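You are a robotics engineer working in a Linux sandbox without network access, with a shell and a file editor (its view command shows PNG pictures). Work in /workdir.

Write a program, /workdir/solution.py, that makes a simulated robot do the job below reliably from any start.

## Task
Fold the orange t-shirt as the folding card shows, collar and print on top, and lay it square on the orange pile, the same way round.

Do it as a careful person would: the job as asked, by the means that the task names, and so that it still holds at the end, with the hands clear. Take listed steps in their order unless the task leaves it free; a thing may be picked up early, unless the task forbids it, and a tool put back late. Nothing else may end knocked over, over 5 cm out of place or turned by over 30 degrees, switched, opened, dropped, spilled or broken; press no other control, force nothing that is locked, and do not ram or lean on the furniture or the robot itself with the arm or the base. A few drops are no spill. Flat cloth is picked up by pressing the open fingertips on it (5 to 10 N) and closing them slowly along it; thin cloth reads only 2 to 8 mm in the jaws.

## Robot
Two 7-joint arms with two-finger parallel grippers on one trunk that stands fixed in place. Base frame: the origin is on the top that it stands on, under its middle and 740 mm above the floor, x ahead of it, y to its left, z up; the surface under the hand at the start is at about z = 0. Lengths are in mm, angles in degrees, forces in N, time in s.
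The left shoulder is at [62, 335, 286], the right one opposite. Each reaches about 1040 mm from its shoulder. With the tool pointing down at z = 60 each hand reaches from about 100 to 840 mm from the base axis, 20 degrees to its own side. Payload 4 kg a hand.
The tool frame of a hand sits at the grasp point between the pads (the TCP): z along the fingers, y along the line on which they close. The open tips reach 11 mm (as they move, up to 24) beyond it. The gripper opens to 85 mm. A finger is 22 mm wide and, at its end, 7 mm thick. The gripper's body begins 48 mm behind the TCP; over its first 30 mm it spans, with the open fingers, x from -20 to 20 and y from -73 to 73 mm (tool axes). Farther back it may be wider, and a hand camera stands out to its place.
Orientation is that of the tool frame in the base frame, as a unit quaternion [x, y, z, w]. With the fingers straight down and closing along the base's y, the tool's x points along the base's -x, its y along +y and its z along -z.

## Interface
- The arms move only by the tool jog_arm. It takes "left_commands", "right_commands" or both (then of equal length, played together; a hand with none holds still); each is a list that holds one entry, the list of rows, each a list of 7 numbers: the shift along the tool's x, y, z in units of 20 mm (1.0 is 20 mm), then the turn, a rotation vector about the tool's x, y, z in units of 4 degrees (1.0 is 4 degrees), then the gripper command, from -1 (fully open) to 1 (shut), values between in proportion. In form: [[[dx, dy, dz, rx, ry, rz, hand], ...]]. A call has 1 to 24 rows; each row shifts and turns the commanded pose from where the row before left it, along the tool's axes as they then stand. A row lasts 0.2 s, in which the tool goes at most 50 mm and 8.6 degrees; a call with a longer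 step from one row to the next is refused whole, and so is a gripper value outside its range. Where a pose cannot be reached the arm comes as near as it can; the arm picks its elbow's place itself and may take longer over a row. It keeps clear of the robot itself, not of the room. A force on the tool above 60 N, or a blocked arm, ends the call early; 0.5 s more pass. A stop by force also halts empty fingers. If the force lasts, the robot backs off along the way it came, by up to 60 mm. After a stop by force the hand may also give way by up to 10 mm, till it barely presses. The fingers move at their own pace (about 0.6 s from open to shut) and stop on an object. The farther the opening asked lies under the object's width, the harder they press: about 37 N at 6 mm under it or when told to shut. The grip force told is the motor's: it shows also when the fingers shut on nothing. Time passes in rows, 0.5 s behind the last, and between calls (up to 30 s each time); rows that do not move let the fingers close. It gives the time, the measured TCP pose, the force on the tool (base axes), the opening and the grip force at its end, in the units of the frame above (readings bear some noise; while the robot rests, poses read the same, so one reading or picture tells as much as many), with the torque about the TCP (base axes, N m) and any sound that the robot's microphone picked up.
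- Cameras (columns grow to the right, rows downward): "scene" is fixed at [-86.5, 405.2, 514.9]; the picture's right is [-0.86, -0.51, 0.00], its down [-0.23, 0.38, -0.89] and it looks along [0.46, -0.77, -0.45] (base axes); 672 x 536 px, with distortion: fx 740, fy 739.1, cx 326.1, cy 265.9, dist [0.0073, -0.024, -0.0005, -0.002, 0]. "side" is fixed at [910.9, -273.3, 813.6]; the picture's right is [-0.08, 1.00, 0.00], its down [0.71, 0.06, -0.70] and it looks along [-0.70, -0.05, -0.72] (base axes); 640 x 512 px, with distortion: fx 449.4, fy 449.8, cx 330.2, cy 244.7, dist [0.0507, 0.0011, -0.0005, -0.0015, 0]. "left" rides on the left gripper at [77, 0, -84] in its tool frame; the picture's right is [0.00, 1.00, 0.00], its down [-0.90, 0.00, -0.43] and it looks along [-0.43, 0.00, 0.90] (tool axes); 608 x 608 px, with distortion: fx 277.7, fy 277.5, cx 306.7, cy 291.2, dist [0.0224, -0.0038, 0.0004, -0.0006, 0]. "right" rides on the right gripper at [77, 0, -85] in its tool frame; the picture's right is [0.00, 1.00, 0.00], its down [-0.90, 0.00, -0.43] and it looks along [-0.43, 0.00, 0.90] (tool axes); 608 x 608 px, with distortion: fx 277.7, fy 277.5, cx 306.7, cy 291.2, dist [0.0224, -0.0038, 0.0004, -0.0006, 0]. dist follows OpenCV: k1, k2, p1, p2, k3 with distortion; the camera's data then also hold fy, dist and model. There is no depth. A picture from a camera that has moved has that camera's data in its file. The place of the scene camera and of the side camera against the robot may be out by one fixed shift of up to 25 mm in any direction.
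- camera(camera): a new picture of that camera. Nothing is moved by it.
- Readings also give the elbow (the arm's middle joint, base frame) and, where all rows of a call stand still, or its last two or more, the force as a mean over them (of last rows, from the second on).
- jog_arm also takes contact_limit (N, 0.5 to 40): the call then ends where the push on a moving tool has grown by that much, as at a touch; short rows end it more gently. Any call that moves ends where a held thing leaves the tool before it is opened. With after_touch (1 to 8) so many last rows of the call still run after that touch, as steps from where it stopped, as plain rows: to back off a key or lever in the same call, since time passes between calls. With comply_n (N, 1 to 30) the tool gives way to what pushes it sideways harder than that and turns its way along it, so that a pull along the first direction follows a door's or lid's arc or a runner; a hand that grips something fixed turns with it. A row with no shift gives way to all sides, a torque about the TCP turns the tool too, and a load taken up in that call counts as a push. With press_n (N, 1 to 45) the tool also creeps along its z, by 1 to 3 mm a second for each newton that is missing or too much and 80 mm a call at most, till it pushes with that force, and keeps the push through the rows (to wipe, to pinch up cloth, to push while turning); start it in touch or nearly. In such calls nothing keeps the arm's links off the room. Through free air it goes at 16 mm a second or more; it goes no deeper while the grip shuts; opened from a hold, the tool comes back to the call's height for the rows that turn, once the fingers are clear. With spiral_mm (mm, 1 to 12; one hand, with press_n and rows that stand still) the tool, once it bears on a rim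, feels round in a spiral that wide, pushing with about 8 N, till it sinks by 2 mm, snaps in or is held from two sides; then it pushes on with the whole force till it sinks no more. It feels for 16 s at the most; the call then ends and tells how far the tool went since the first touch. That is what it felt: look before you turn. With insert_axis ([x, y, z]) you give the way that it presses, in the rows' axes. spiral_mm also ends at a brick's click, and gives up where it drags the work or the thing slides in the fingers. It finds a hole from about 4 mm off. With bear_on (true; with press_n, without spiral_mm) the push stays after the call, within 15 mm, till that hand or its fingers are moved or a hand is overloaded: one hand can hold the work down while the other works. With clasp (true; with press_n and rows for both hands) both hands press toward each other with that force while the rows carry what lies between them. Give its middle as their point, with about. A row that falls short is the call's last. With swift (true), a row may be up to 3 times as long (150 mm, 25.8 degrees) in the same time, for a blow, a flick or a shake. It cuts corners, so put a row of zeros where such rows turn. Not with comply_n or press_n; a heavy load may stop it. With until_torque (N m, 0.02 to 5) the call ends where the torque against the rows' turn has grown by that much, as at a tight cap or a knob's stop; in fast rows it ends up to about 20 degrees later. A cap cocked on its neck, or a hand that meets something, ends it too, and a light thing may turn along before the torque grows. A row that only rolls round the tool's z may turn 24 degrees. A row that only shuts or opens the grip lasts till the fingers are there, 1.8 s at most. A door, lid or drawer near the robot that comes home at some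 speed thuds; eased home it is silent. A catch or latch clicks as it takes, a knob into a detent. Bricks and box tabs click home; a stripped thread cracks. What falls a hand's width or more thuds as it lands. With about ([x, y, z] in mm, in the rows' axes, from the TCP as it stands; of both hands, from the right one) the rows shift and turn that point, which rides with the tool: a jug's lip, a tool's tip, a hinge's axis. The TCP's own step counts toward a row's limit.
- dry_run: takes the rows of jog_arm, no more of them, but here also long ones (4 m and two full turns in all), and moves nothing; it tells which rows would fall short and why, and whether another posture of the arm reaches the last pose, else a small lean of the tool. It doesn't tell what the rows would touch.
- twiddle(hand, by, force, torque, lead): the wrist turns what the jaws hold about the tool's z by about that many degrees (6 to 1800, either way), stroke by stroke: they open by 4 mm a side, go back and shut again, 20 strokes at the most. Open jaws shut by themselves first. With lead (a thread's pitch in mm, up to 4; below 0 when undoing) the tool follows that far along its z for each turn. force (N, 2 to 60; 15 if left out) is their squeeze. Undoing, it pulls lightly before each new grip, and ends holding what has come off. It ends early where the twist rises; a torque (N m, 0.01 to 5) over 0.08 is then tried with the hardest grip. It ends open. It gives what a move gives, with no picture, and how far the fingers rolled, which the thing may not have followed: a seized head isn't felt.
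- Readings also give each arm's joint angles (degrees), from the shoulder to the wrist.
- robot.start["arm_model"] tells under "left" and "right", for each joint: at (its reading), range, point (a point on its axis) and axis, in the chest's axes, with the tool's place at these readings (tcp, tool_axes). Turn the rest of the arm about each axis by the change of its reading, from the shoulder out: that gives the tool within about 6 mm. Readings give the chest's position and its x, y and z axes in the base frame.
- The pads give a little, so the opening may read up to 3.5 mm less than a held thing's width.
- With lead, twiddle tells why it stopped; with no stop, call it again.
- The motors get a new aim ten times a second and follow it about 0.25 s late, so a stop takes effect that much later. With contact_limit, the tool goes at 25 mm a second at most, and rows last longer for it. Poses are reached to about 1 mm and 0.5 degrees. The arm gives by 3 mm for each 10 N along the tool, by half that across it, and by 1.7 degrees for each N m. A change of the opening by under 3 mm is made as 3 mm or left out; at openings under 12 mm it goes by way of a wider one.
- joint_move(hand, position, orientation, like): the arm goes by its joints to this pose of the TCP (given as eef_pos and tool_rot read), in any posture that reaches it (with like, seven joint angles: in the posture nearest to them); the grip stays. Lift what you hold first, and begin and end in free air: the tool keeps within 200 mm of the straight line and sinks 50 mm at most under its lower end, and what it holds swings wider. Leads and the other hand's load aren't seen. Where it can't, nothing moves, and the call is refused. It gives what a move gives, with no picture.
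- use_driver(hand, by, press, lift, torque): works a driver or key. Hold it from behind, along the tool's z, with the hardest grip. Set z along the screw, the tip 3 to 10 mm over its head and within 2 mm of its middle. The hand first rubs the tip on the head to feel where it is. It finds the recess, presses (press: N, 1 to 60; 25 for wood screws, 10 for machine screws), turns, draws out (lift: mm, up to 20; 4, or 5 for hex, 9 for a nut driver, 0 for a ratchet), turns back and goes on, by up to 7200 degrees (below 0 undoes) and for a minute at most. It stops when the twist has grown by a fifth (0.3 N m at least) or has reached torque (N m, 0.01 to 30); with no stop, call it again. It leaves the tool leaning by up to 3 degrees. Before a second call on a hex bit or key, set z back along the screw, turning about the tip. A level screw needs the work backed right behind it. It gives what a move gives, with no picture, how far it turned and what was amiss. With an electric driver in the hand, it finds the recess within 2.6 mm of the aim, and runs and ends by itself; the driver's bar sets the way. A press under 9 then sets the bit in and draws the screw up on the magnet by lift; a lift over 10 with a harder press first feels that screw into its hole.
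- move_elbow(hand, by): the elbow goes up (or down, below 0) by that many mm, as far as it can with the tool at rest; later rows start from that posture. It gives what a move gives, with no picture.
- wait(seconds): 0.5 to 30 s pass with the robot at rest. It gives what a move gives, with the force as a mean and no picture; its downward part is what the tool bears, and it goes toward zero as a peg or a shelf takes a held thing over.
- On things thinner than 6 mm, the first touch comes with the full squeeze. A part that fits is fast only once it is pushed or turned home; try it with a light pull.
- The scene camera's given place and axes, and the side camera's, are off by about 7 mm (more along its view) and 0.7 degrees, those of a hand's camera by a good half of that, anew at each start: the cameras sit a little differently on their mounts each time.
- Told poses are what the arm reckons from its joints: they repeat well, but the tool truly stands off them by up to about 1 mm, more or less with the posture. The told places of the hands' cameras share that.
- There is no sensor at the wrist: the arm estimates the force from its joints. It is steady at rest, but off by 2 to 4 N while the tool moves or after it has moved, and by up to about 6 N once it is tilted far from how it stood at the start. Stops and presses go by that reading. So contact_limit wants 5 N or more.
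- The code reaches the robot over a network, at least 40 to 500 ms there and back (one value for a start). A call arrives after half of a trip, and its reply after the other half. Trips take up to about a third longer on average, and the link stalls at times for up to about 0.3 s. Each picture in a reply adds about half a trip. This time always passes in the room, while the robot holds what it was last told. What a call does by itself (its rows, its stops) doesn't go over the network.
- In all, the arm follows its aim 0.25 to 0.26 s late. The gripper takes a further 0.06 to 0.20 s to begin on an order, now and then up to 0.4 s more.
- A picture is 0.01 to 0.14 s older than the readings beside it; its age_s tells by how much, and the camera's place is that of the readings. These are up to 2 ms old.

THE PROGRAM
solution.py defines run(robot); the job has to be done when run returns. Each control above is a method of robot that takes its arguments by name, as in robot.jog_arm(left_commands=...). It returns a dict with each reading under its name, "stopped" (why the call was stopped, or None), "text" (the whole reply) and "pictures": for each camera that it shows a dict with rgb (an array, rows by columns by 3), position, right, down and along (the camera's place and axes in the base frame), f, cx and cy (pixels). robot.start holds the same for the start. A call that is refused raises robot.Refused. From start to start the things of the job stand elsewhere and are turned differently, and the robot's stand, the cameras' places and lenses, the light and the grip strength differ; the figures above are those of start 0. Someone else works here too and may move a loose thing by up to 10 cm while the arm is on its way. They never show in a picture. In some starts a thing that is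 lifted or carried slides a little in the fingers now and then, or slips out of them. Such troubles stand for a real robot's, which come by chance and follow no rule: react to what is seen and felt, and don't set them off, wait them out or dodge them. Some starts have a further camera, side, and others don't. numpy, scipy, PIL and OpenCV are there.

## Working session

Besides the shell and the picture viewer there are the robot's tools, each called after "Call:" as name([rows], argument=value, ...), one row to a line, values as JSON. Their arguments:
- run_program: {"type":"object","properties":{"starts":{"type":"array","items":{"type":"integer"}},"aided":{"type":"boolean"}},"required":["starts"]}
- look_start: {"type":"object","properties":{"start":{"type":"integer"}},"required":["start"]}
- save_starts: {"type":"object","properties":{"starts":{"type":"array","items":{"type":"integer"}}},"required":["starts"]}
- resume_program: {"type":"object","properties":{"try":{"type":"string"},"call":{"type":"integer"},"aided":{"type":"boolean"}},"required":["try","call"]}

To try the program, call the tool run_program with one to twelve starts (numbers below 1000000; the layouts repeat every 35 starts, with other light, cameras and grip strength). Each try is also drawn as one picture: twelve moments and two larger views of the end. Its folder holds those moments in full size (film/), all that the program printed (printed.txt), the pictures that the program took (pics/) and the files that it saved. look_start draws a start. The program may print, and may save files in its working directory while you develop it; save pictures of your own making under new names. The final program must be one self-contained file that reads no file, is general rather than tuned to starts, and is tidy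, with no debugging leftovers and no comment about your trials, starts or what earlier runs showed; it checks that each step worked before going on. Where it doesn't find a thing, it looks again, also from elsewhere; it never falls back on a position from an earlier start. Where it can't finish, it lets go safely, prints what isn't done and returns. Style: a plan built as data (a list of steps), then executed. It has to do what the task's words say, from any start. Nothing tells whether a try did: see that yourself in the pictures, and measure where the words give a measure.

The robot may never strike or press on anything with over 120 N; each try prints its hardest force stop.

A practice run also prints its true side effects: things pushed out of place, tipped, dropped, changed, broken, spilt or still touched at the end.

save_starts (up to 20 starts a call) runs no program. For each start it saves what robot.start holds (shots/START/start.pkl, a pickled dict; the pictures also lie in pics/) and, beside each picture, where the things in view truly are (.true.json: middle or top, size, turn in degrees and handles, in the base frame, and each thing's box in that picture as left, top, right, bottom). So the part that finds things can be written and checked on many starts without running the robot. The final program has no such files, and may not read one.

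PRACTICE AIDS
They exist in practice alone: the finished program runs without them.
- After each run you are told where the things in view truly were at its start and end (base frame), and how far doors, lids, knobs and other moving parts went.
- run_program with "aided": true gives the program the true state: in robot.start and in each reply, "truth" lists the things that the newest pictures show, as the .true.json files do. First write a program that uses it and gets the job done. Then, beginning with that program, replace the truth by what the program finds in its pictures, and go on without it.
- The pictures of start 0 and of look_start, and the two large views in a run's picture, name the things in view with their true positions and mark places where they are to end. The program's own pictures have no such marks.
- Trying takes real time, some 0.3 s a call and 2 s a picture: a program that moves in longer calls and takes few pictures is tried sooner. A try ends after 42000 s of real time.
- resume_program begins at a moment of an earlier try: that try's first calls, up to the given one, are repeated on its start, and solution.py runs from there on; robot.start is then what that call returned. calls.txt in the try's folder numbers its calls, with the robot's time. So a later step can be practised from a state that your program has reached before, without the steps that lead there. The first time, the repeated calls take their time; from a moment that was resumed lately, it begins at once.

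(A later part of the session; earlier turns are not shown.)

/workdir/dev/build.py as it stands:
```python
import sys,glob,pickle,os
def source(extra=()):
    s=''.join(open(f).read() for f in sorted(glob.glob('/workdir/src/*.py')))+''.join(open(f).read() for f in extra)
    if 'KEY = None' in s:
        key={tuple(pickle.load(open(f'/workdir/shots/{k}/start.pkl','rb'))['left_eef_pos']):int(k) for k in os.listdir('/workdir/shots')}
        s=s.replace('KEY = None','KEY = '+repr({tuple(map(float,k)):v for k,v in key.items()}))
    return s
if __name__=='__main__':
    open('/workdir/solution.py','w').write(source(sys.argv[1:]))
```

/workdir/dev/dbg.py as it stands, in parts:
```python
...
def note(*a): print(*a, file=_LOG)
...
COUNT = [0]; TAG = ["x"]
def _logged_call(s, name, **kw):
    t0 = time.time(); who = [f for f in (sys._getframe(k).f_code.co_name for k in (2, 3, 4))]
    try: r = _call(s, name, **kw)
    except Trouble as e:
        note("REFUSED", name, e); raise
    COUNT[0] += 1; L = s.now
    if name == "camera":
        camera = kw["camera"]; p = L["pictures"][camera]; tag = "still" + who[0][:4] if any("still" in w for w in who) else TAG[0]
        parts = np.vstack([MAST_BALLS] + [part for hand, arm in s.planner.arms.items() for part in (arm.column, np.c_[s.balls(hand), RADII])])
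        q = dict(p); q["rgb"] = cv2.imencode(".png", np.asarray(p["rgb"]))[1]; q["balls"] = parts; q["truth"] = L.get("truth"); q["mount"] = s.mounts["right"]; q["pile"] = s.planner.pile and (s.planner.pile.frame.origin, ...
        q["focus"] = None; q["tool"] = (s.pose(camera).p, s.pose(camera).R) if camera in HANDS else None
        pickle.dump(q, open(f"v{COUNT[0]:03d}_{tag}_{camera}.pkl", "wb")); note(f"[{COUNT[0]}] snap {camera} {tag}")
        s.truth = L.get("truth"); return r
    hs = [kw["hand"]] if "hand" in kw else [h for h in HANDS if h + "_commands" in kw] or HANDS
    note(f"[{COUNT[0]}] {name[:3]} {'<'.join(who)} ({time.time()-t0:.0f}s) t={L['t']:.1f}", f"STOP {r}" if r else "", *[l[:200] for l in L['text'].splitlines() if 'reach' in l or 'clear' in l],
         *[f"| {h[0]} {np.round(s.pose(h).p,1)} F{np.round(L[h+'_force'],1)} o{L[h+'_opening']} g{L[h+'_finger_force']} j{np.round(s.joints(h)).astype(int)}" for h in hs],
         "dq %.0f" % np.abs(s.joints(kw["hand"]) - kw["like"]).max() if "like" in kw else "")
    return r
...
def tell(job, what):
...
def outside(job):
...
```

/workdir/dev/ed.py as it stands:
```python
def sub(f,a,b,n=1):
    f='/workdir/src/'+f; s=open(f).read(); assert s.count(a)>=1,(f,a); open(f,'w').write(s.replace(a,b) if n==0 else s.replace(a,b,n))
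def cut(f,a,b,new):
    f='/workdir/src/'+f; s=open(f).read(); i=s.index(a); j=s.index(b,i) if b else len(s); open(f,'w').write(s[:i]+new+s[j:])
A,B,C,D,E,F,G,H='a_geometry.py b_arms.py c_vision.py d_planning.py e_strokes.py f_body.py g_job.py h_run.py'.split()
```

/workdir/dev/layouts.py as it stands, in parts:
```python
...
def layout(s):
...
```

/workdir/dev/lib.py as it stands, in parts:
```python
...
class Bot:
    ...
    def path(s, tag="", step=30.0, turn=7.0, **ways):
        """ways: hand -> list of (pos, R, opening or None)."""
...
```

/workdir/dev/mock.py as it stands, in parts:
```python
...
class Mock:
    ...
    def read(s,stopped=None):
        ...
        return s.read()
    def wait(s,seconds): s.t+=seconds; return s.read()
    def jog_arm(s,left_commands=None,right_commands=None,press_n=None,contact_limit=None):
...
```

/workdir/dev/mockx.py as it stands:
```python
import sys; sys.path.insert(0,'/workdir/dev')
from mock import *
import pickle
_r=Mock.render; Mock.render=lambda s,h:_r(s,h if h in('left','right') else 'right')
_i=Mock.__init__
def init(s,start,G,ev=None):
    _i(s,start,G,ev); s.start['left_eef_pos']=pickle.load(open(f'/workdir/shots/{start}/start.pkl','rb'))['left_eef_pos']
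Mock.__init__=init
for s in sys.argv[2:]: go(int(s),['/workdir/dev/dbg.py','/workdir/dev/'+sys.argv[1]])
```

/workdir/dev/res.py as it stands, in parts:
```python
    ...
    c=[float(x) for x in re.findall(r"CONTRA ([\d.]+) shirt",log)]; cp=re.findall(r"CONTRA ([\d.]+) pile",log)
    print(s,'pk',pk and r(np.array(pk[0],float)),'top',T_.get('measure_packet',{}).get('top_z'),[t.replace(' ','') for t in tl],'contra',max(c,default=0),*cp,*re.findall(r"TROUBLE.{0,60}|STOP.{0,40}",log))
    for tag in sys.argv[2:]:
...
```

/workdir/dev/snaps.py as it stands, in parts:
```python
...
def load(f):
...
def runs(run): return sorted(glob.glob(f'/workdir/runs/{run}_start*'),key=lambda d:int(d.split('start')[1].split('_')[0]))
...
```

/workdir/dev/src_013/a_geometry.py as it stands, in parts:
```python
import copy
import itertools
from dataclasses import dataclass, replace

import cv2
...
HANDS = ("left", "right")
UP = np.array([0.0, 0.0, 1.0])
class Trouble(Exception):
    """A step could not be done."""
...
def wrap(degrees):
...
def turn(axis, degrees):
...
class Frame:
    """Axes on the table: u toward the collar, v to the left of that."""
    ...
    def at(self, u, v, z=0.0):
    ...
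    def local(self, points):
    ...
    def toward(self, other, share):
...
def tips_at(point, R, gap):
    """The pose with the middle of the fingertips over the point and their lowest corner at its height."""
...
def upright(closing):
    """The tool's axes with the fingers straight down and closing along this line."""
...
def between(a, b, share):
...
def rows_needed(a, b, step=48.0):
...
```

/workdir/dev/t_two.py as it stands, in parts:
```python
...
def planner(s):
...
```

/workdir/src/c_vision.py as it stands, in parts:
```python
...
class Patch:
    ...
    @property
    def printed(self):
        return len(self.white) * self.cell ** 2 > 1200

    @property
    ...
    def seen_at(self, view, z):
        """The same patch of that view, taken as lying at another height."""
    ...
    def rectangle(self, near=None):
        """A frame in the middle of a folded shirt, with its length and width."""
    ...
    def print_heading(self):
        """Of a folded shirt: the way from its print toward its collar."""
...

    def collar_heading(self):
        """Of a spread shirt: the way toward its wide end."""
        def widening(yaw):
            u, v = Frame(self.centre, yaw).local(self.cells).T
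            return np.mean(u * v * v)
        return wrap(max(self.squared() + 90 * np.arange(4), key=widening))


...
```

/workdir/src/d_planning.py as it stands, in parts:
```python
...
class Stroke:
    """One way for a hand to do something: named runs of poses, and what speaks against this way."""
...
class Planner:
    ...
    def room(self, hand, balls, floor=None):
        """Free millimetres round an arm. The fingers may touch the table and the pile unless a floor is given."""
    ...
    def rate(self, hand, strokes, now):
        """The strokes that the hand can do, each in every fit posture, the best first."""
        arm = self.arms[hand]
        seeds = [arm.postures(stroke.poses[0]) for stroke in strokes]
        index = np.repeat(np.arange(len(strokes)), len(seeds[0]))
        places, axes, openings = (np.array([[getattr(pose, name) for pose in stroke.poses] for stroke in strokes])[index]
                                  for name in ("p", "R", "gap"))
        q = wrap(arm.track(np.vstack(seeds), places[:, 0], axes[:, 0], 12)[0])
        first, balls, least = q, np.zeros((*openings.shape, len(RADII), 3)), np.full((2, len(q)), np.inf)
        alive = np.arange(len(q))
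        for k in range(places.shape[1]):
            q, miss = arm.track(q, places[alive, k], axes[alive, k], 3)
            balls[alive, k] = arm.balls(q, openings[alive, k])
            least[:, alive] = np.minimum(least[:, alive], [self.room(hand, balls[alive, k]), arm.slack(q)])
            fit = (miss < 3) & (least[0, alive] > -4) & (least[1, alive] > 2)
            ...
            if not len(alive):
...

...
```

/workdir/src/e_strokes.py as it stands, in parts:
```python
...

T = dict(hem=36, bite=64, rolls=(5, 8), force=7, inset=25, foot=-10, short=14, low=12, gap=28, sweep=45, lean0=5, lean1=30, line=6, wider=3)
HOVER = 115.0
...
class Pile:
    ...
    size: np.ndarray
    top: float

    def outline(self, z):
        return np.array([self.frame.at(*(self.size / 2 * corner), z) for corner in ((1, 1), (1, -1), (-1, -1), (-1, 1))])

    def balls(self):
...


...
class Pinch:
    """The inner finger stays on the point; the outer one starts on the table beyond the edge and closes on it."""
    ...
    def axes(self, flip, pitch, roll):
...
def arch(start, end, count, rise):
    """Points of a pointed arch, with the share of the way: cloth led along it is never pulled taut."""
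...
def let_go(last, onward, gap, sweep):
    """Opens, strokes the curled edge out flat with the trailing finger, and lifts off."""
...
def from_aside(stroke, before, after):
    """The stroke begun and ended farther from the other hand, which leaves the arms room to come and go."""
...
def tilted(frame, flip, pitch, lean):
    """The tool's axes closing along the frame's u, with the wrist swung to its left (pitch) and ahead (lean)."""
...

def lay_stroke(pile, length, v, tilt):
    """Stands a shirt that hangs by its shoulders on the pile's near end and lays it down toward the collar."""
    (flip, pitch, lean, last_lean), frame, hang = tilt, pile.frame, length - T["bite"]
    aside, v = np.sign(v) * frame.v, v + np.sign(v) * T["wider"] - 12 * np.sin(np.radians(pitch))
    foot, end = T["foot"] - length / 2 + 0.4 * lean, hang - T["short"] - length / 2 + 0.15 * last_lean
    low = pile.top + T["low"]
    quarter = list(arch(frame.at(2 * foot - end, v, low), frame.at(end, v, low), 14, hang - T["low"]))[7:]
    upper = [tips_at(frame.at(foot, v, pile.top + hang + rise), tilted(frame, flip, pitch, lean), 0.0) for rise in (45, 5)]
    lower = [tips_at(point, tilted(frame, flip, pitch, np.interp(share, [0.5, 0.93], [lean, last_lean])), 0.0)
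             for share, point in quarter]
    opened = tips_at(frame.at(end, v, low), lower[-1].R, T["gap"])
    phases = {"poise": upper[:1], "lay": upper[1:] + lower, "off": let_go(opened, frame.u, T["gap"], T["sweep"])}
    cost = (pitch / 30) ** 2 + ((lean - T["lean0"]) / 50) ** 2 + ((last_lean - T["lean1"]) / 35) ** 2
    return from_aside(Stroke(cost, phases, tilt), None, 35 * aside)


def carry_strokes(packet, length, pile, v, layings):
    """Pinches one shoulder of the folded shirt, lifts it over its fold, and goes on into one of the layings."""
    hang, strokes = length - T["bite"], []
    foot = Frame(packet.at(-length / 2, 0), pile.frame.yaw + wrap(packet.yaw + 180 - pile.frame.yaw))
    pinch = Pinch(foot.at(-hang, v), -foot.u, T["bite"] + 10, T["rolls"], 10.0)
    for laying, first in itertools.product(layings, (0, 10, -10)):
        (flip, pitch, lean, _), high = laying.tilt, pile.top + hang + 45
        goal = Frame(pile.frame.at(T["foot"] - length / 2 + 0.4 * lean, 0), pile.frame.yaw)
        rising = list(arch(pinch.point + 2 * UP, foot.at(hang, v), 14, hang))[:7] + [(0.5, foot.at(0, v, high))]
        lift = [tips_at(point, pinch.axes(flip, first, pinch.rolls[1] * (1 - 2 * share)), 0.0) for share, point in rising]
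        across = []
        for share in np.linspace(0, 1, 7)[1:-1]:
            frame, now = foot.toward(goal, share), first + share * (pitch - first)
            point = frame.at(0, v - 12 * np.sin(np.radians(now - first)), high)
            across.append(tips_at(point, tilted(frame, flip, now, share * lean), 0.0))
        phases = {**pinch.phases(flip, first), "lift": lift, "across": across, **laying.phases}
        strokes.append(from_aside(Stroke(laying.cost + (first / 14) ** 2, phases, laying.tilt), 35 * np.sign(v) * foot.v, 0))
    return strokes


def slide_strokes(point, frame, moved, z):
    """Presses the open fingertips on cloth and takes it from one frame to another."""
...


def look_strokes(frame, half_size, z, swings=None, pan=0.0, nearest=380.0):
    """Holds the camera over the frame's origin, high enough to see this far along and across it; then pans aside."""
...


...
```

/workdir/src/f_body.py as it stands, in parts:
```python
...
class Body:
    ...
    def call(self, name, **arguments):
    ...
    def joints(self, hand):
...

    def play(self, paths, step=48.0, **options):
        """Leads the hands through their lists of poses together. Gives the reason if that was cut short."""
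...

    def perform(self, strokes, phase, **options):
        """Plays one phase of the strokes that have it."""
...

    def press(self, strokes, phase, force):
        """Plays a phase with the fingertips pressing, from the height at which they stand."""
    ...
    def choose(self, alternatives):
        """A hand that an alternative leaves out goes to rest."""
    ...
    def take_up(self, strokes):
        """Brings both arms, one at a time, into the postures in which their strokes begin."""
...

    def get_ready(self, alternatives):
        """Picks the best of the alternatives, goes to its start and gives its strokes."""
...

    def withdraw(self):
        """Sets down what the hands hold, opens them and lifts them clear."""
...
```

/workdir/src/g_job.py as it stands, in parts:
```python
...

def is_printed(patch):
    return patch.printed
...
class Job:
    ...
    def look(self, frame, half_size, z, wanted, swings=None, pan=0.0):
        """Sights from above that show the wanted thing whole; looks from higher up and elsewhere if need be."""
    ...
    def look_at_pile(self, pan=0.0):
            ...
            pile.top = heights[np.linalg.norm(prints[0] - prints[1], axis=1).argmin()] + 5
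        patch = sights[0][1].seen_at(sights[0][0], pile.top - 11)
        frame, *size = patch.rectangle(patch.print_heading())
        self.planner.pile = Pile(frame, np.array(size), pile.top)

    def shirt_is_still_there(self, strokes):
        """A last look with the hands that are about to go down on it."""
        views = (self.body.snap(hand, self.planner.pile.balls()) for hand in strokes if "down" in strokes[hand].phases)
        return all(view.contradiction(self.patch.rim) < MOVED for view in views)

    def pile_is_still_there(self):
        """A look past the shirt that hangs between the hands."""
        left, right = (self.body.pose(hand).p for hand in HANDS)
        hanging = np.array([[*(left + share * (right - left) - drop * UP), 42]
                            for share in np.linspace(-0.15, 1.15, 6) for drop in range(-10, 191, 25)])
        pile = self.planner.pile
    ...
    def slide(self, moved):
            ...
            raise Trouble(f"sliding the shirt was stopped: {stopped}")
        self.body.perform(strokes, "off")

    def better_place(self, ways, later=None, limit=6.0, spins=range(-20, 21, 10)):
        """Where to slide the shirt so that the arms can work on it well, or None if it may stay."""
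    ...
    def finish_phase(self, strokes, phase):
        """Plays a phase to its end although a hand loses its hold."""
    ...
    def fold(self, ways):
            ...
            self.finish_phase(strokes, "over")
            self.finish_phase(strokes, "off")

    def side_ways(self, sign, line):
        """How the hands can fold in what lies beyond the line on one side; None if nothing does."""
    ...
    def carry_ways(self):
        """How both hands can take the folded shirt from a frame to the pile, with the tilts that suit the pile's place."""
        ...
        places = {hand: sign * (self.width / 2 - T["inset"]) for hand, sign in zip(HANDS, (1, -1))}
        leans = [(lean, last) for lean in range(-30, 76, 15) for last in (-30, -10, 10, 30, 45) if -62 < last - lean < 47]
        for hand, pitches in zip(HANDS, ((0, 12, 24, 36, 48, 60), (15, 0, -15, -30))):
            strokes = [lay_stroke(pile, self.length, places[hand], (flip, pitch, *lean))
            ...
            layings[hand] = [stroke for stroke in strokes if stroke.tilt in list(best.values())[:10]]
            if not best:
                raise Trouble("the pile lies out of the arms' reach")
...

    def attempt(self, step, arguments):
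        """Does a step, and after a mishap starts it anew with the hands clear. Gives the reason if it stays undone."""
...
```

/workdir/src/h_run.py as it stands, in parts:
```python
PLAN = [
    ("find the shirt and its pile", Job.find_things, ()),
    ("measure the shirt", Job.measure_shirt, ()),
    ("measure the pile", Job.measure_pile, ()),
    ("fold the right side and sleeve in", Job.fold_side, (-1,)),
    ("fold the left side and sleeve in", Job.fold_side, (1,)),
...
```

View /workdir/view/a.png

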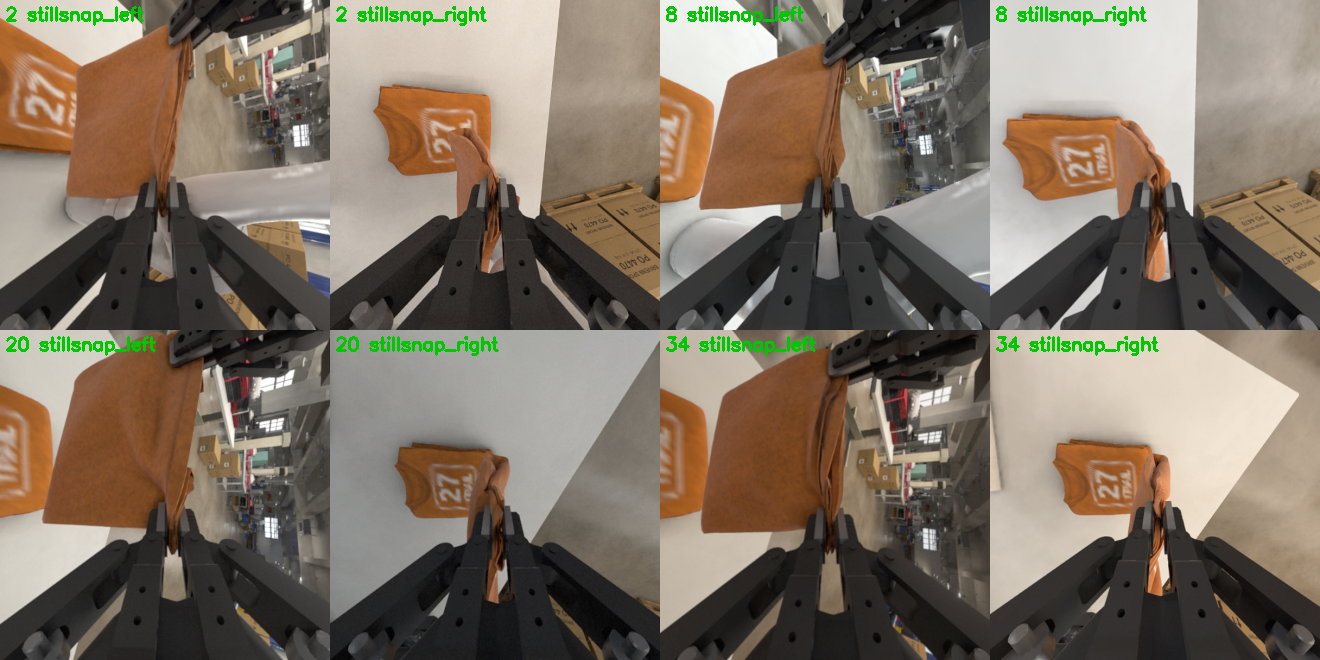

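```bash
cd /workdir; export OMP_NUM_THREADS=1; python3 - <<'E'
import sys; sys.path.insert(0,'dev')
from layouts import *
from snaps import *
import build; exec(build.source())
for d in runs('016'):
    s=int(d.split('start')[1]); P=Frame(*layout(s)['pile']); o=[]
    for cam in HANDS:
        p=pickle.load(open(sorted(glob.glob(d+f'/v*stillsnap_{cam}.pkl'))[-1],'rb')); tip=p['tool'][0]+24*p['tool'][1][:,2]; o.append(np.r_[P.local(tip),tip[2]].round().astype(int).tolist())
        t=p['truth']; t=t['things'] if isinstance(t,dict) else t; sh=[x for x in t if 'neck' in x] or sh
    c=np.array(sh[0]['corners']); m=np.array(sh[0]['centre'])
    print(s,o,'mid',np.r_[P.local(m),m[2]].round().astype(int).tolist(),np.c_[P.local(c),c[:,2]].round().astype(int).tolist())
E
python3 dev/ext.py 016 4 20,5,8,34 150 end_scene@70
```

```text
2 [[-49, 133, 283], [-66, -23, 277]] mid [-52, 57, 202] [[-35, 158, 120], [-56, 154, 137], [-63, -44, 276], [-21, -29, 123]]
5 [[-109, 64, 290], [-124, -75, 280]] mid [-113, 2, 208] [[-108, -93, 248], [-76, 96, 138], [-107, 101, 145], [-143, -81, 131]]
7 [[-109, 67, 288], [-125, -77, 280]] mid [-108, -1, 211] [[-91, -96, 150], [-78, 95, 134], [-123, 94, 283], [-127, -98, 292]]
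8 [[-107, 64, 288], [-122, -76, 282]] mid [-110, -4, 208] [[-85, 92, 134], [-143, 70, 259], [-128, -97, 279], [-95, -96, 138]]
12 [[-115, 70, 276], [-118, -74, 276]] mid [-111, -1, 207] [[-94, -96, 122], [-80, 89, 124], [-136, 89, 244], [-125, -92, 145]]
13 [[-143, 71, 274], [-123, -75, 280]] mid [-134, -3, 204] [[-114, 94, 130], [-153, 93, 258], [-137, -94, 165], [-95, -95, 118]]
15 [[-129, 72, 276], [-113, -77, 277]] mid [-119, -8, 202] [[-78, -95, 122], [-95, 83, 129], [-139, 95, 289], [-124, -100, 221]]
20 [[-100, 67, 285], [-123, -78, 278]] mid [-108, -3, 211] [[-101, -99, 155], [-65, 88, 138], [-123, 85, 271], [-142, -89, 142]]
24 [[-131, 68, 274], [-120, -76, 274]] mid [-124, -9, 203] [[-110, 82, 119], [-144, 83, 243], [-128, -106, 157], [-91, -103, 118]]
32 [[-122, 65, 277], [-118, -73, 275]] mid [-125, -3, 204] [[-111, 88, 157], [-150, 90, 143], [-147, -95, 132], [-106, -93, 207]]
34 [[-104, 66, 287], [-126, -74, 277]] mid [-112, 1, 208] [[-111, -94, 234], [-86, 97, 133], [-116, 95, 156], [-144, -84, 132]]
```

View /workdir/view/a.png

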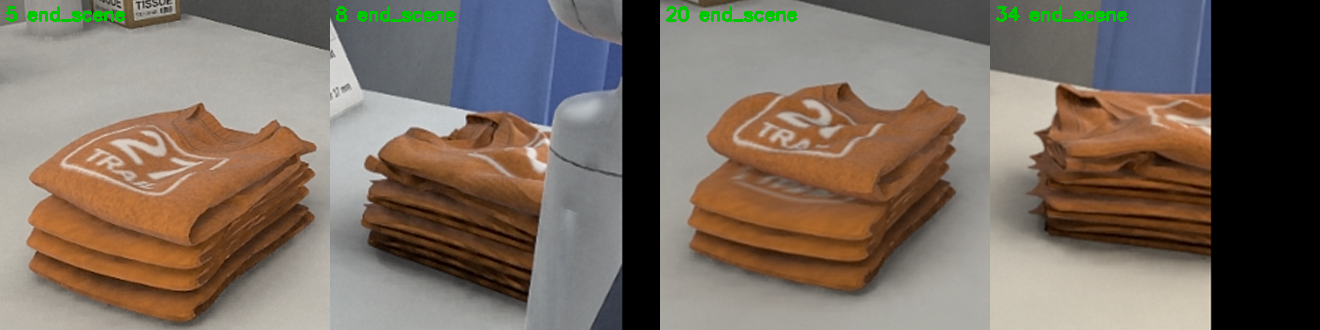

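```bash
cd /workdir; python3 - <<'X'
import sys; sys.path.insert(0,'dev')
from ed import *
cut(E,'T = dict(','HOVER','T = dict(hem=42, bite=68, rolls=(5, 8), inset=25, foot=2, short=10, low=11, gap=28, sweep=45, lean0=5, lean1=-10, line=3, wider=2, sink=12)\n')
cut(E,'def lay_stroke(','def slide_strokes','''def lay_stroke(pile, length, v, tilt):
    """Stands a shirt that hangs by its shoulders on the pile's near end and lays it down toward the collar."""
    (flip, pitch, lean, last_lean, late), frame, hang = tilt, pile.frame, length - T["bite"]
    aside, v = np.sign(v) * frame.v, v + np.sign(v) * T["wider"] - 12 * np.sin(np.radians(pitch))
    foot, end = T["foot"] + late - length / 2, hang - T["short"] - length / 2 + 0.15 * last_lean
    low, standing = pile.top + T["low"], pile.top + hang - T["sink"] - 0.25 * max(lean, 0)
    quarter = list(arch(frame.at(2 * foot - end, v, low), frame.at(end, v, low), 14, standing - low))[7:]
    upper = [tips_at(frame.at(foot, v, standing + rise), tilted(frame, flip, pitch, lean), 0.0) for rise in (40, 15, 0)]
    lower = [tips_at(point, tilted(frame, flip, pitch, np.interp(share, [0.5, 0.93], [lean, last_lean])), 0.0)
             for share, point in quarter]
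    opened = tips_at(frame.at(end, v, low), lower[-1].R, T["gap"])
    phases = {"poise": upper[:1], "lay": upper[1:] + lower, "off": let_go(opened, frame.u, T["gap"], T["sweep"])}
    cost = (pitch / 30) ** 2 + ((lean - T["lean0"]) / 50) ** 2 + ((last_lean - T["lean1"]) / 35) ** 2 + (late / 10) ** 2
    return from_aside(Stroke(cost, phases, tilt), None, 35 * aside)


def carry_strokes(packet, length, pile, v, layings):
    """Pinches one shoulder of the folded shirt, lifts it over its fold, and comes in over the pile's collar."""
    hang, strokes = length - T["bite"], []
    foot = Frame(packet.at(-length / 2, 0), pile.frame.yaw + wrap(packet.yaw + 180 - pile.frame.yaw))
    via, goal = (Frame(pile.frame.at(u, 0), pile.frame.yaw) for u in (60, -length / 2))
    pinch, high = Pinch(foot.at(-hang, v), -foot.u, T["bite"] + 10, T["rolls"], 10.0), pile.top + hang + 30
    for laying, first in itertools.product(layings, (0, 10, -10)):
        flip, pitch, lean = laying.tilt[:3]
        rising = list(arch(pinch.point + 2 * UP, foot.at(hang, v), 14, hang))[:7] + [(0.5, foot.at(0, v, high))]
        lift = [tips_at(point, pinch.axes(flip, first, pinch.rolls[1] * (1 - 2 * share)), 0.0) for share, point in rising]
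        across = []
        for share in np.linspace(0, 1, 8)[1:-1]:
            frame, now = foot.toward(via, share).toward(via.toward(goal, share), share), first + share * (pitch - first)
            point = frame.at(0, v - 12 * np.sin(np.radians(now - first)), high - 0.25 * share * max(lean, 0))
            across.append(tips_at(point, tilted(frame, flip, now, share * lean), 0.0))
        phases = {**pinch.phases(flip, first), "lift": lift, "across": across, **laying.phases}
        strokes.append(from_aside(Stroke(laying.cost + (first / 14) ** 2, phases, laying.tilt), 35 * np.sign(v) * foot.v, 0))
    return strokes


''')
cut(G,'        for hand, pitches in zip','            if not best','''        for hand, pitches, lates in zip(HANDS, ((0, 12, 24, 36, 48), (15, 0, -15, -30)), ((0, 12, 24), (0,))):
            strokes = [lay_stroke(pile, self.length, places[hand], (flip, pitch, *lean, late))
                       for flip, pitch, lean, late in itertools.product((1, -1), pitches, leans, lates)]
            best = {}
            for stroke in self.planner.rate(hand, strokes, self.body.joints(hand)):
                best.setdefault((*stroke.tilt[:2], stroke.tilt[2] // 45, stroke.tilt[4]), stroke.tilt)
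            layings[hand] = [stroke for stroke in strokes if stroke.tilt in list(best.values())[:12]]
''')
sub(G,'range(-30, 76, 15) for last in (-30, -10, 10, 30, 45) if -62 < last - lean < 47]','range(-15, 76, 15) for last in (-10, 10, 30, 45) if -72 < last - lean < 32]')
sub(G,'''        self.body.perform(strokes, "off")

    def better''','''        self.finish_phase(strokes, "off")

    def better''')
cut(F,'    def play(','    def perform','''    def row(self, a, b, gap):
        spin = np.degrees(Rotation.from_matrix(a.R.T @ b.R).as_rotvec())
        return np.r_[a.R.T @ (b.p - a.p) / 20, spin / 4, np.clip(1 - gap / 42.5, -1, 1)].tolist()

    def play(self, paths, step=48.0, **options):
        """Leads the hands through their lists of poses together. Gives the reason if that was cut short."""
        rows, last = {hand: [] for hand in paths}, {hand: self.pose(hand) for hand in paths}
        for goals in zip(*paths.values()):
            count = max(rows_needed(last[hand], goal, step) for hand, goal in zip(paths, goals))
            for (hand, goal), k in itertools.product(zip(paths, goals), range(count)):
                pose = between(last[hand], goal, 1 / (count - k))
                rows[hand].append(self.row(last[hand], pose, goal.gap))
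                last[hand] = pose
        for first in range(0, max(map(len, rows.values())), 24):
            part = {hand: rows[hand][first:first + 24] for hand in paths}
            stopped = self.call("jog_arm", **{hand + "_commands": [part[hand]] for hand in paths}, **options)
            self.asked.update({hand: (1 - part[hand][-1][6]) * 42.5 for hand in paths})
            if stopped:
                return stopped
        return None

''')
X
cat > dev/x3.py <<'E'

def dry(b, strokes):
    cmds = {}
    for h, st in strokes.items():
        poses = st.poses; pick = np.unique(np.linspace(0, len(poses) - 1, 24).round().astype(int)); run = [b.pose(h)] + [poses[k] for k in pick]
        cmds[h + "_commands"] = [[b.row(a, c, c.gap) for a, c in zip(run, run[1:])]]
    t0 = time.time(); r = b.robot.dry_run(**cmds); return r, time.time() - t0
def run(robot):
    job = Job(robot); b = job.body
    for name, step, args in PLAN[:3]: job.attempt(step, args)
    job.length, job.width = 232, 188; pile = job.planner.pile; fr = Frame(np.array([500., -60, 0]), 180.)
    st = b.get_ready(job.carry_ways()(fr)); r, dt = dry(b, st); print(list(r), dt, {k: v for k, v in r.items() if k != "text"}, r["text"], [s.tilt for s in st.values()])
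    for tilt in ((1, 36, 60, 10, 0), (1, 36, 75, 10, 0), (1, 36, 60, 10, 12), (1, 36, 45, 10, 12), (1, 36, 45, 10, 24), (1, 36, 30, 10, 24), (1, 24, 30, 10, 12), (1, 48, 60, 10, 12)):
        l = carry_strokes(fr, 232, pile, 69, [lay_stroke(pile, 232, 69, tilt)])[0]
        rated = job.planner.rate("left", [l], b.joints("left")); near = rated and min(rated, key=lambda s: np.abs(s.posture - b.joints("left")).sum())
        r, dt = dry(b, {**st, "left": l}); print(tilt, near and int(job.planner.room("left", near.balls).min()), r["text"][:330].replace("\n", " "))
E
cd /tmp/w; export OMP_NUM_THREADS=1; python3 /workdir/dev/mock.py 2 20 & (cd /tmp/w2; python3 /workdir/dev/mock.py 8 3); wait; cd /workdir; python3 dev/build.py dev/dbg.py dev/x3.py
```

```text
The shirt lies folded on its pile.
2 fold2; fold2; fold2; slide r 28 -162; laid [-28.  -4.] {'arms': (-4, 'joint'), 'card': (54, 'jog'), 'mast': (20, 'jog'), 'slack': (2, 'jog')} t 173 cloth 40 moves 32 pics 30 cpu 27
The shirt lies folded on its pile.
8 fold2; fold2; fold2; slide r 0 -158; laid [-27.  -3.] {'arms': (-4, 'joint'), 'card': (67, 'jog'), 'mast': (16, 'joint'), 'slack': (3, 'jog')} t 157 cloth 40 moves 30 pics 28 cpu 30
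The shirt lies folded on its pile.
20 fold2; slide r 119 10; fold2; fold2; slide r 28 141; laid [-27.  -2.] {'arms': (18, 'jog'), 'card': (4247, 'jog'), 'mast': (57, 'joint'), 'slack': (4, 'jog')} t 146 cloth 41 moves 32 pics 30 cpu 36
The shirt lies folded on its pile.
3 fold2; slide r 99 -20; fold2; slide r 59 -20; fold2; slide r 28 -168; laid [-28.  -4.] {'arms': (13, 'jog'), 'card': (12, 'jog'), 'mast': (20, 'jog'), 'slack': (6, 'jog')} t 172 cloth 44 moves 35 pics 32 cpu 38
```

Call:
run_program(starts=[2], aided=true)

```text
start 2: the program ran to its end; ended at 66 s after 26 calls; force stops 0; side effects: none; picture: runs/017_start2/film.png
truly, at the start (base frame, mm): orange t-shirt middle [364.0, -50.0, 2.0], its own corners (two of the hem, then the upper outer ends) [[112.0, -183.0, 2.0], [157.0, 146.0, 2.0], [512.0, 184.0, 3.0], [444.0, -316.0, 3.0]], the middle of its top edge [565.0, -77.0, 2.0], 100% lying open; tissue carton middle [630.0, 370.0, 40.0], turned -95.0 degrees; folding card middle [554.0, -590.0, 133.0], turned -93.0 degrees; folded orange t-shirt middle [160.0, -528.0, 52.0], turned -97.0 degrees; folded orange t-shirt middle [166.0, -529.0, 31.0], turned -96.0 degrees
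truly, at the end (base frame, mm): orange t-shirt middle [364.0, -50.0, 2.0], its own corners (two of the hem, then the upper outer ends) [[112.0, -183.0, 2.0], [157.0, 146.0, 2.0], [512.0, 184.0, 3.0], [444.0, -316.0, 3.0]], the middle of its top edge [565.0, -77.0, 2.0], 100% lying open; tissue carton middle [630.0, 370.0, 40.0], turned -95.0 degrees; folding card middle [554.0, -590.0, 133.0], turned -93.0 degrees; folded orange t-shirt middle [166.0, -529.0, 31.0], turned -96.0 degrees; folded orange t-shirt middle [160.0, -528.0, 52.0], turned -97.0 degrees
re': [166.0, -529.0, 31.0], 'size': [189.0, 229.0, 21.0], 'yaw': -96.0, 'tilt': 0, 'foot_top_z': [18.0, 43.0]}, {'name': 'folded orange t-shirt', 'centre': [160.0, -528.0, 52.0], 'size': [189.0, 229.0, 21.0], 'yaw': -97.0, 'tilt': 0, 'foot_top_z': [42.0, 62.0]}], 'pictures': {}} every row is in reach [(1, 36, 60, 10, 24), (1, 0, 0, -10, 0)]
(1, 36, 60, 10, 0) [] left hand would fall short: row 16 (row 16: the arm would meet the other arm; short by 20.0 mm and 3.0 degrees; no clear posture reaches the last pose from here; it does with the tool turned by [0.0, -12.0, 9.0] degrees about the base axes)
(1, 36, 75, 10, 0) [] left hand would fall short: row 13, 14, 15, 16 (row 13: joint 4, 6 at its end (1 is at the shoulder); short by 24.0 mm and 2.0 degrees; no clear posture reaches the last pose from here; it does with the tool turned by [0.0, -12.0, 9.0] degrees about the base axes)
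(1, 36, 60, 10, 12) [] left hand would fall short: row 16 (row 16: the arm would meet the other arm; short by 5.0 mm and 1.0 degrees; no clear posture reaches the last pose from here; it does with the tool turned by [0.0, -12.0, 9.0] degrees about the base axes)
(1, 36, 45, 10, 12) [] left hand would fall short: row 16 (row 16: the arm would meet the other arm; short by 25.0 mm and 4.0 degrees; no clear posture reaches the last pose from here; it does with the tool turned by [0.0, -12.0, 9.0] degrees about the base axes)
(1, 36, 45, 10, 24) [] left hand would fall short: row 16 (row 16: the arm would meet the other arm; short by 9.0 mm and 2.0 degrees; no clear posture reaches the last pose from here; it does with the tool turned by [0.0, -12.0, 9.0] degrees about the base axes)
(1, 36, 30, 10, 24) [] left hand would fall short: row 16, 17 (row 16: the arm would meet the other arm; short by 29.0 mm and 4.0 degrees; no clear posture reaches the last pose from here; it does with the tool turned by [0.0, -12.0, 9.0] degrees about the base axes)
(1, 24, 30, 10, 12) [] left hand would fall short: row 14, 15, 16 (row 14: joint 4 at its end (1 is at the shoulder); short by 45.0 mm and 2.0 degrees; no clear posture reaches the last pose from here; it does with the tool turned by [-21.0, -17.0, 12.0] degrees about the base axes)
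(1, 48, 60, 10, 12) [] left hand would fall short: row 16 (row 16: the arm would meet the other arm; short by 32.0 mm and 6.0 degrees; no clear posture reaches the last pose from here; it does with the tool turned by [1.0, -10.0, 11.0] degrees about the base axes)
```

```bash
cd /workdir; python3 - <<'X'
import sys; sys.path.insert(0,'dev')
from ed import *
sub(A,'import itertools\n','import itertools\nimport re\n')
cut(F,'    def get_ready(','    def withdraw','''    def rehearse(self, strokes):
        """The hands whose strokes would fall short by the robot's own reckoning."""
        commands = {}
        for hand, stroke in strokes.items():
            if "down" in stroke.phases:
                poses = stroke.poses
                run = [self.pose(hand)] + [poses[round(k)] for k in np.linspace(0, len(poses) - 1, 24)]
                commands[hand + "_commands"] = [[self.row(a, b, b.gap) for a, b in zip(run, run[1:])]]
        if not commands:
            return []
        self.call("dry_run", **commands)
        shortfalls = re.findall(r"(left|right) hand would fall short.*?short by ([\\d.]+) mm", self.now["text"])
        return [hand for hand, short in shortfalls if float(short) > 6]

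    def get_ready(self, alternatives):
        """Picks the best of the alternatives, goes to its start and gives its strokes."""
        for _ in range(6):
            strokes = self.choose(alternatives)[1]
            if strokes is None:
                break
            self.take_up(strokes)
            failed = [strokes[hand].phases for hand in self.rehearse(strokes)]
            if not failed:
                return strokes
            alternatives = [{hand: [stroke for stroke in ways if all(stroke.phases is not phases for phases in failed)]
                             for hand, ways in alternative.items()} for alternative in alternatives]
        raise Trouble("it lies out of the arms' reach")

''')
sub(D,'''        arm = self.arms[hand]
        seeds''','''        if not strokes:
            return []
        arm = self.arms[hand]
        seeds''')
sub(E,'''    top: float

''','''    top: float
    print_place: np.ndarray = None  # (u, v) of the print on top
    print_area: float = None

''')
sub(E,'''def look_strokes(''','''def smooth_strokes(pile, u, v, way):
    """Presses the open fingertips on the shirt on the pile, and draws its top layer this far toward the collar."""
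    strokes, frame = [], pile.frame
    for flip, lean in itertools.product((1, -1), (0, 15, -15, 30, -30, -45)):
        def pose(share, height):
            return tips_at(frame.at(u + share * way, v, pile.top + height), turn(frame.v, lean) @ upright(flip * frame.v), 85.0)
        phases = {"down": [pose(0, height) for height in (HOVER + 15, 60, 18)],
                  "along": [pose(share, 18) for share in (0, 0, 0.33, 0.67, 1)],
                  "off": [pose(1, height) for height in (60, HOVER + 15)]}
        strokes.append(Stroke((lean / 20) ** 2, phases))
    return strokes


def look_strokes(''')
sub(C,'''    def printed(self):
        return len(self.white) * self.cell ** 2 > 1200
''','''    def print_area(self):
        return len(self.white) * self.cell ** 2

    @property
    def printed(self):
        return self.print_area > 1200
''')
sub(C,'''    def collar_heading(self):''','''    def print_skew(self, frame):
        """By how many degrees the print's border is turned against the frame."""
        return (cv2.minAreaRect(frame.local(self.white).astype(np.float32))[2] + 45) % 90 - 45

    def collar_heading(self):''')
sub(G,'''        patch = sights[0][1].seen_at(sights[0][0], pile.top - 11)
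        frame, *size = patch.rectangle(patch.print_heading())
        self.planner.pile = Pile(frame, np.array(size), pile.top)
''','''        patch = sights[0][1].seen_at(sights[0][0], pile.top - 11)
        frame, *size = patch.rectangle(patch.print_heading())
        self.planner.pile = Pile(frame, np.array(size), pile.top, frame.local(patch.white.mean(0)), patch.print_area)

    def look_at_stack(self):
        """The pile with the shirt on it: its patch, its size, and how far its print lies off the pile's own."""
        pile = self.planner.pile
        view, patch = self.look(pile.frame, pile.size / 2 + 40, pile.top + 14, is_any)[0]
        rim = pile.frame.local(patch.rim)
        middle = (rim.max(0) + rim.min(0)) / 2
        if not patch.printed:
            raise Trouble("its print does not show")
        return patch, np.ptp(rim, axis=0), pile.frame.local(patch.white.mean(0)) - middle - pile.print_place
''')
sub(G,'''def is_printed(patch):''','''def is_any(patch):
    return True


def is_printed(patch):''')
sub(G,'''    def attempt(self''','''    def smooth(self, u, v, way, force):
        strokes = smooth_strokes(self.planner.pile, u, v, way)
        strokes = self.body.get_ready([{hand: strokes} for hand in HANDS])
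        stopped = self.body.perform(strokes, "down") or self.body.press(strokes, "along", force)
        if stopped:
            raise Trouble(f"smoothing was stopped: {stopped}")
        self.finish_phase(strokes, "off")

    def smooth_out(self):
        """Draws the slack out of the top layer and pats the fold down."""
        lag = -self.look_at_stack()[2][0]
        self.smooth(T["su"], 0, np.clip(1.5 * lag, 4, 20), 5)
        for v in (22, -22):
            self.smooth(25 - self.planner.pile.size[0] / 2, v, 0, 8)

    def check_stack(self):
        pile = self.planner.pile
        patch, size, offset = self.look_at_stack()
        faults = {"cloth stands out beyond the pile": (size - pile.size).max() > 32,
                  "the print lies off its place": np.abs(offset).max() > 25,
                  "it lies askew": abs(patch.print_skew(pile.frame)) > 10,
                  "the print does not lie flat": not 0.6 < patch.print_area / pile.print_area < 1.6}
        if any(faults.values()):
            raise Trouble(", ".join(fault for fault, found in faults.items() if found))

    def attempt(self''')
sub(H,''']


def run''','''    ("smooth it out", Job.smooth_out, ()),
    ("check that it lies square on the pile", Job.check_stack, ()),
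]


def run''')
sub(E,'sink=12)','sink=12, su=30)')
s=open('dev/mock.py').read()
s=s.replace("    def wait(s","    def dry_run(s,**k): return dict(text='every row is in reach',pictures={})\n    def wait(s")
open('dev/mock.py','w').write(s)
s=open('dev/dbg.py').read()
s=s.replace('''    hs = [kw["hand"]]''','''    if name == "dry_run":
        note(f"[{COUNT[0]}] dry", "ok" if "every row" in L["text"] else "SHORT " + L["text"][:300].replace("\\n", " / ")); return r
    hs = [kw["hand"]]''')
s+='''
_stack = Job.look_at_stack
def _logged_stack(job):
    patch, size, off = r = _stack(job); pile = job.planner.pile; tell(job, "laid" if TAG[0] == "smooth_out" else "end"); outside(job)
    note("  STACK", (size - pile.size).round(), off.round(), "%.1f %.2f" % (patch.print_skew(pile.frame), patch.print_area / pile.print_area)); return r
Job.look_at_stack = _logged_stack
'''
open('dev/dbg.py','w').write(s)
s=open('dev/res.py').read()
s=s.replace('''TROUBLE.{0,60}|STOP.{0,40}''','''TROUBLE.{0,60}|STOP.{0,40}|SHORT.{0,100}|STACK.*''').replace('''(-?1, -?\\d+, -?\\d+, -?\\d+)''','''(-?1, -?\\d+, -?\\d+, -?\\d+, \\d+)''')
open('dev/res.py','w').write(s)
X
cat > dev/x4.py <<'E'

KEY = None
VAR = {3: {}, 20: {}, 2: {}, 8: {}, 10: dict(foot=-8), 23: dict(sink=22), 0: {}, 16: dict(foot=-8), 19: dict(lean1=-10, su=55), 22: dict(sink=22, su=55), 27: dict(su=55), 33: dict(low=14, su=5)}
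_run = run
def run(robot):
    k = KEY.get(tuple(map(float, robot.start["left_eef_pos"]))); T.update(VAR.get(k, {})); note(k, T)
    _run(robot)
E
cd /tmp/w; export OMP_NUM_THREADS=1; python3 /workdir/dev/mockx.py x4.py 0 22; grep -E "STACK|dry" log.txt | tail -4; cd /workdir; python3 dev/build.py dev/dbg.py dev/x4.py
```

```text
The shirt lies folded on its pile.
0 fold2; fold2; slide r 117 -0; fold2; slide r 28 -167; laid [-27.  -6.]; slide r 20 -0; slide r 0 -0; slide r 0 -0 {'arms': (12, 'jog'), 'card': (95, 'jog'), 'mast': (11, 'jog'), 'slack': (7, 'jog')} t 200 cloth 48 moves 39 pics 32 cpu 34
Could not smooth it out: it lies out of the arms' reach.
Not done: smooth it out; check that it lies square on the pile
22 fold2; fold2; slide r 93 10; fold2; slide r 28 178; laid [-29.  -1.] {'arms': (12, 'jog'), 'card': (62, 'jog'), 'mast': (15, 'jog'), 'slack': (5, 'jog')} t 238 cloth 42 moves 51 pics 39 cpu 41
[50] dry ok
[59] dry ok
[73] dry ok
[86] dry ok
```

```bash
cd /workdir; python3 - <<'X'
import sys; sys.path.insert(0,'dev')
from ed import *
sub(E,'(0, 15, -15, 30, -30, -45)','range(-45, 46, 15)')
sub(G,'''        strokes = smooth_strokes(self.planner.pile, u, v, way)
        strokes = self.body.get_ready([{hand: strokes} for hand in HANDS])
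''','''        """One stroke on the pile; it is left out where neither hand gets at that place."""
        ways = [{hand: smooth_strokes(self.planner.pile, u, v, way)} for hand in HANDS]
        if self.body.choose(ways)[0] > 20:
            return
        strokes = self.body.get_ready(ways)
''')
X
cd /tmp/w; export OMP_NUM_THREADS=1; python3 /workdir/dev/mockx.py x4.py 22; grep -E "STACK|choose" log.txt | tail -9 | cut -c1-100; cd /workdir; python3 dev/build.py dev/dbg.py dev/x4.py
```

```text
Could not smooth it out: it lies out of the arms' reach.
Not done: smooth it out; check that it lies square on the pile
22 fold2; fold2; slide r 93 10; fold2; slide r 28 178; laid [-29.  -1.] {'arms': (12, 'jog'), 'card': (62, 'jog'), 'mast': (15, 'jog'), 'slack': (5, 'jog')} t 238 cloth 42 moves 51 pics 39 cpu 43
  choose inf None 0.1s
  choose 1.1 [('left', 'pitch 0', None, 'room 93'), ('right', 'pitch 7', None, 'room 128')] 0.1s
  choose 0.9 [('left', 'pitch 0', None, 'room 64'), ('right', 'pitch 7', None, 'room 118')] 0.1s
  choose 2.1 [('left', 'pitch 0', None, 'room 93'), ('right', 'pitch 7', None, 'room 204')] 0.1s
  choose inf None 0.1s
  choose 0.8 [('left', 'pitch 0', None, 'room 93'), ('right', 'pitch 7', None, 'room 193')] 0.1s
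  choose 1.5 [('left', 'pitch 0', None, 'room 64'), ('right', 'pitch 7', None, 'room 69')] 0.1s
  choose 2.6 [('left', 'pitch 0', None, 'room 64'), ('right', 'pitch 7', None, 'room 204')] 0.1s
  choose inf None 0.1s
```

Call:
run_program(starts=[2], aided=true)

```text
start 2: the program ran to its end; ended at 382 s after 137 calls; force stops 0; side effects: none; picture: runs/018_start2/film.png
truly, at the start (base frame, mm): orange t-shirt middle [364.0, -50.0, 2.0], its own corners (two of the hem, then the upper outer ends) [[112.0, -183.0, 2.0], [157.0, 146.0, 2.0], [512.0, 184.0, 3.0], [444.0, -316.0, 3.0]], the middle of its top edge [565.0, -77.0, 2.0], 100% lying open; tissue carton middle [630.0, 370.0, 40.0], turned -95.0 degrees; folding card middle [554.0, -590.0, 133.0], turned -93.0 degrees; folded orange t-shirt middle [160.0, -528.0, 52.0], turned -97.0 degrees; folded orange t-shirt middle [166.0, -529.0, 31.0], turned -96.0 degrees
truly, at the end (base frame, mm): orange t-shirt middle [155.0, -535.0, 73.0], its own corners (two of the hem, then the upper outer ends) [[264.0, -510.0, 78.0], [251.0, -573.0, 74.0], [177.0, -485.0, 73.0], [175.0, -584.0, 76.0]], the middle of its top edge [249.0, -534.0, 68.0], 27% lying open; folded orange t-shirt middle [160.0, -528.0, 52.0], turned -97.0 degrees; folded orange t-shirt middle [166.0, -529.0, 31.0], turned -96.0 degrees; folded orange t-shirt middle [160.0, -536.0, 10.0], turned -99.0 degrees
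The shirt lies folded on its pile.
```

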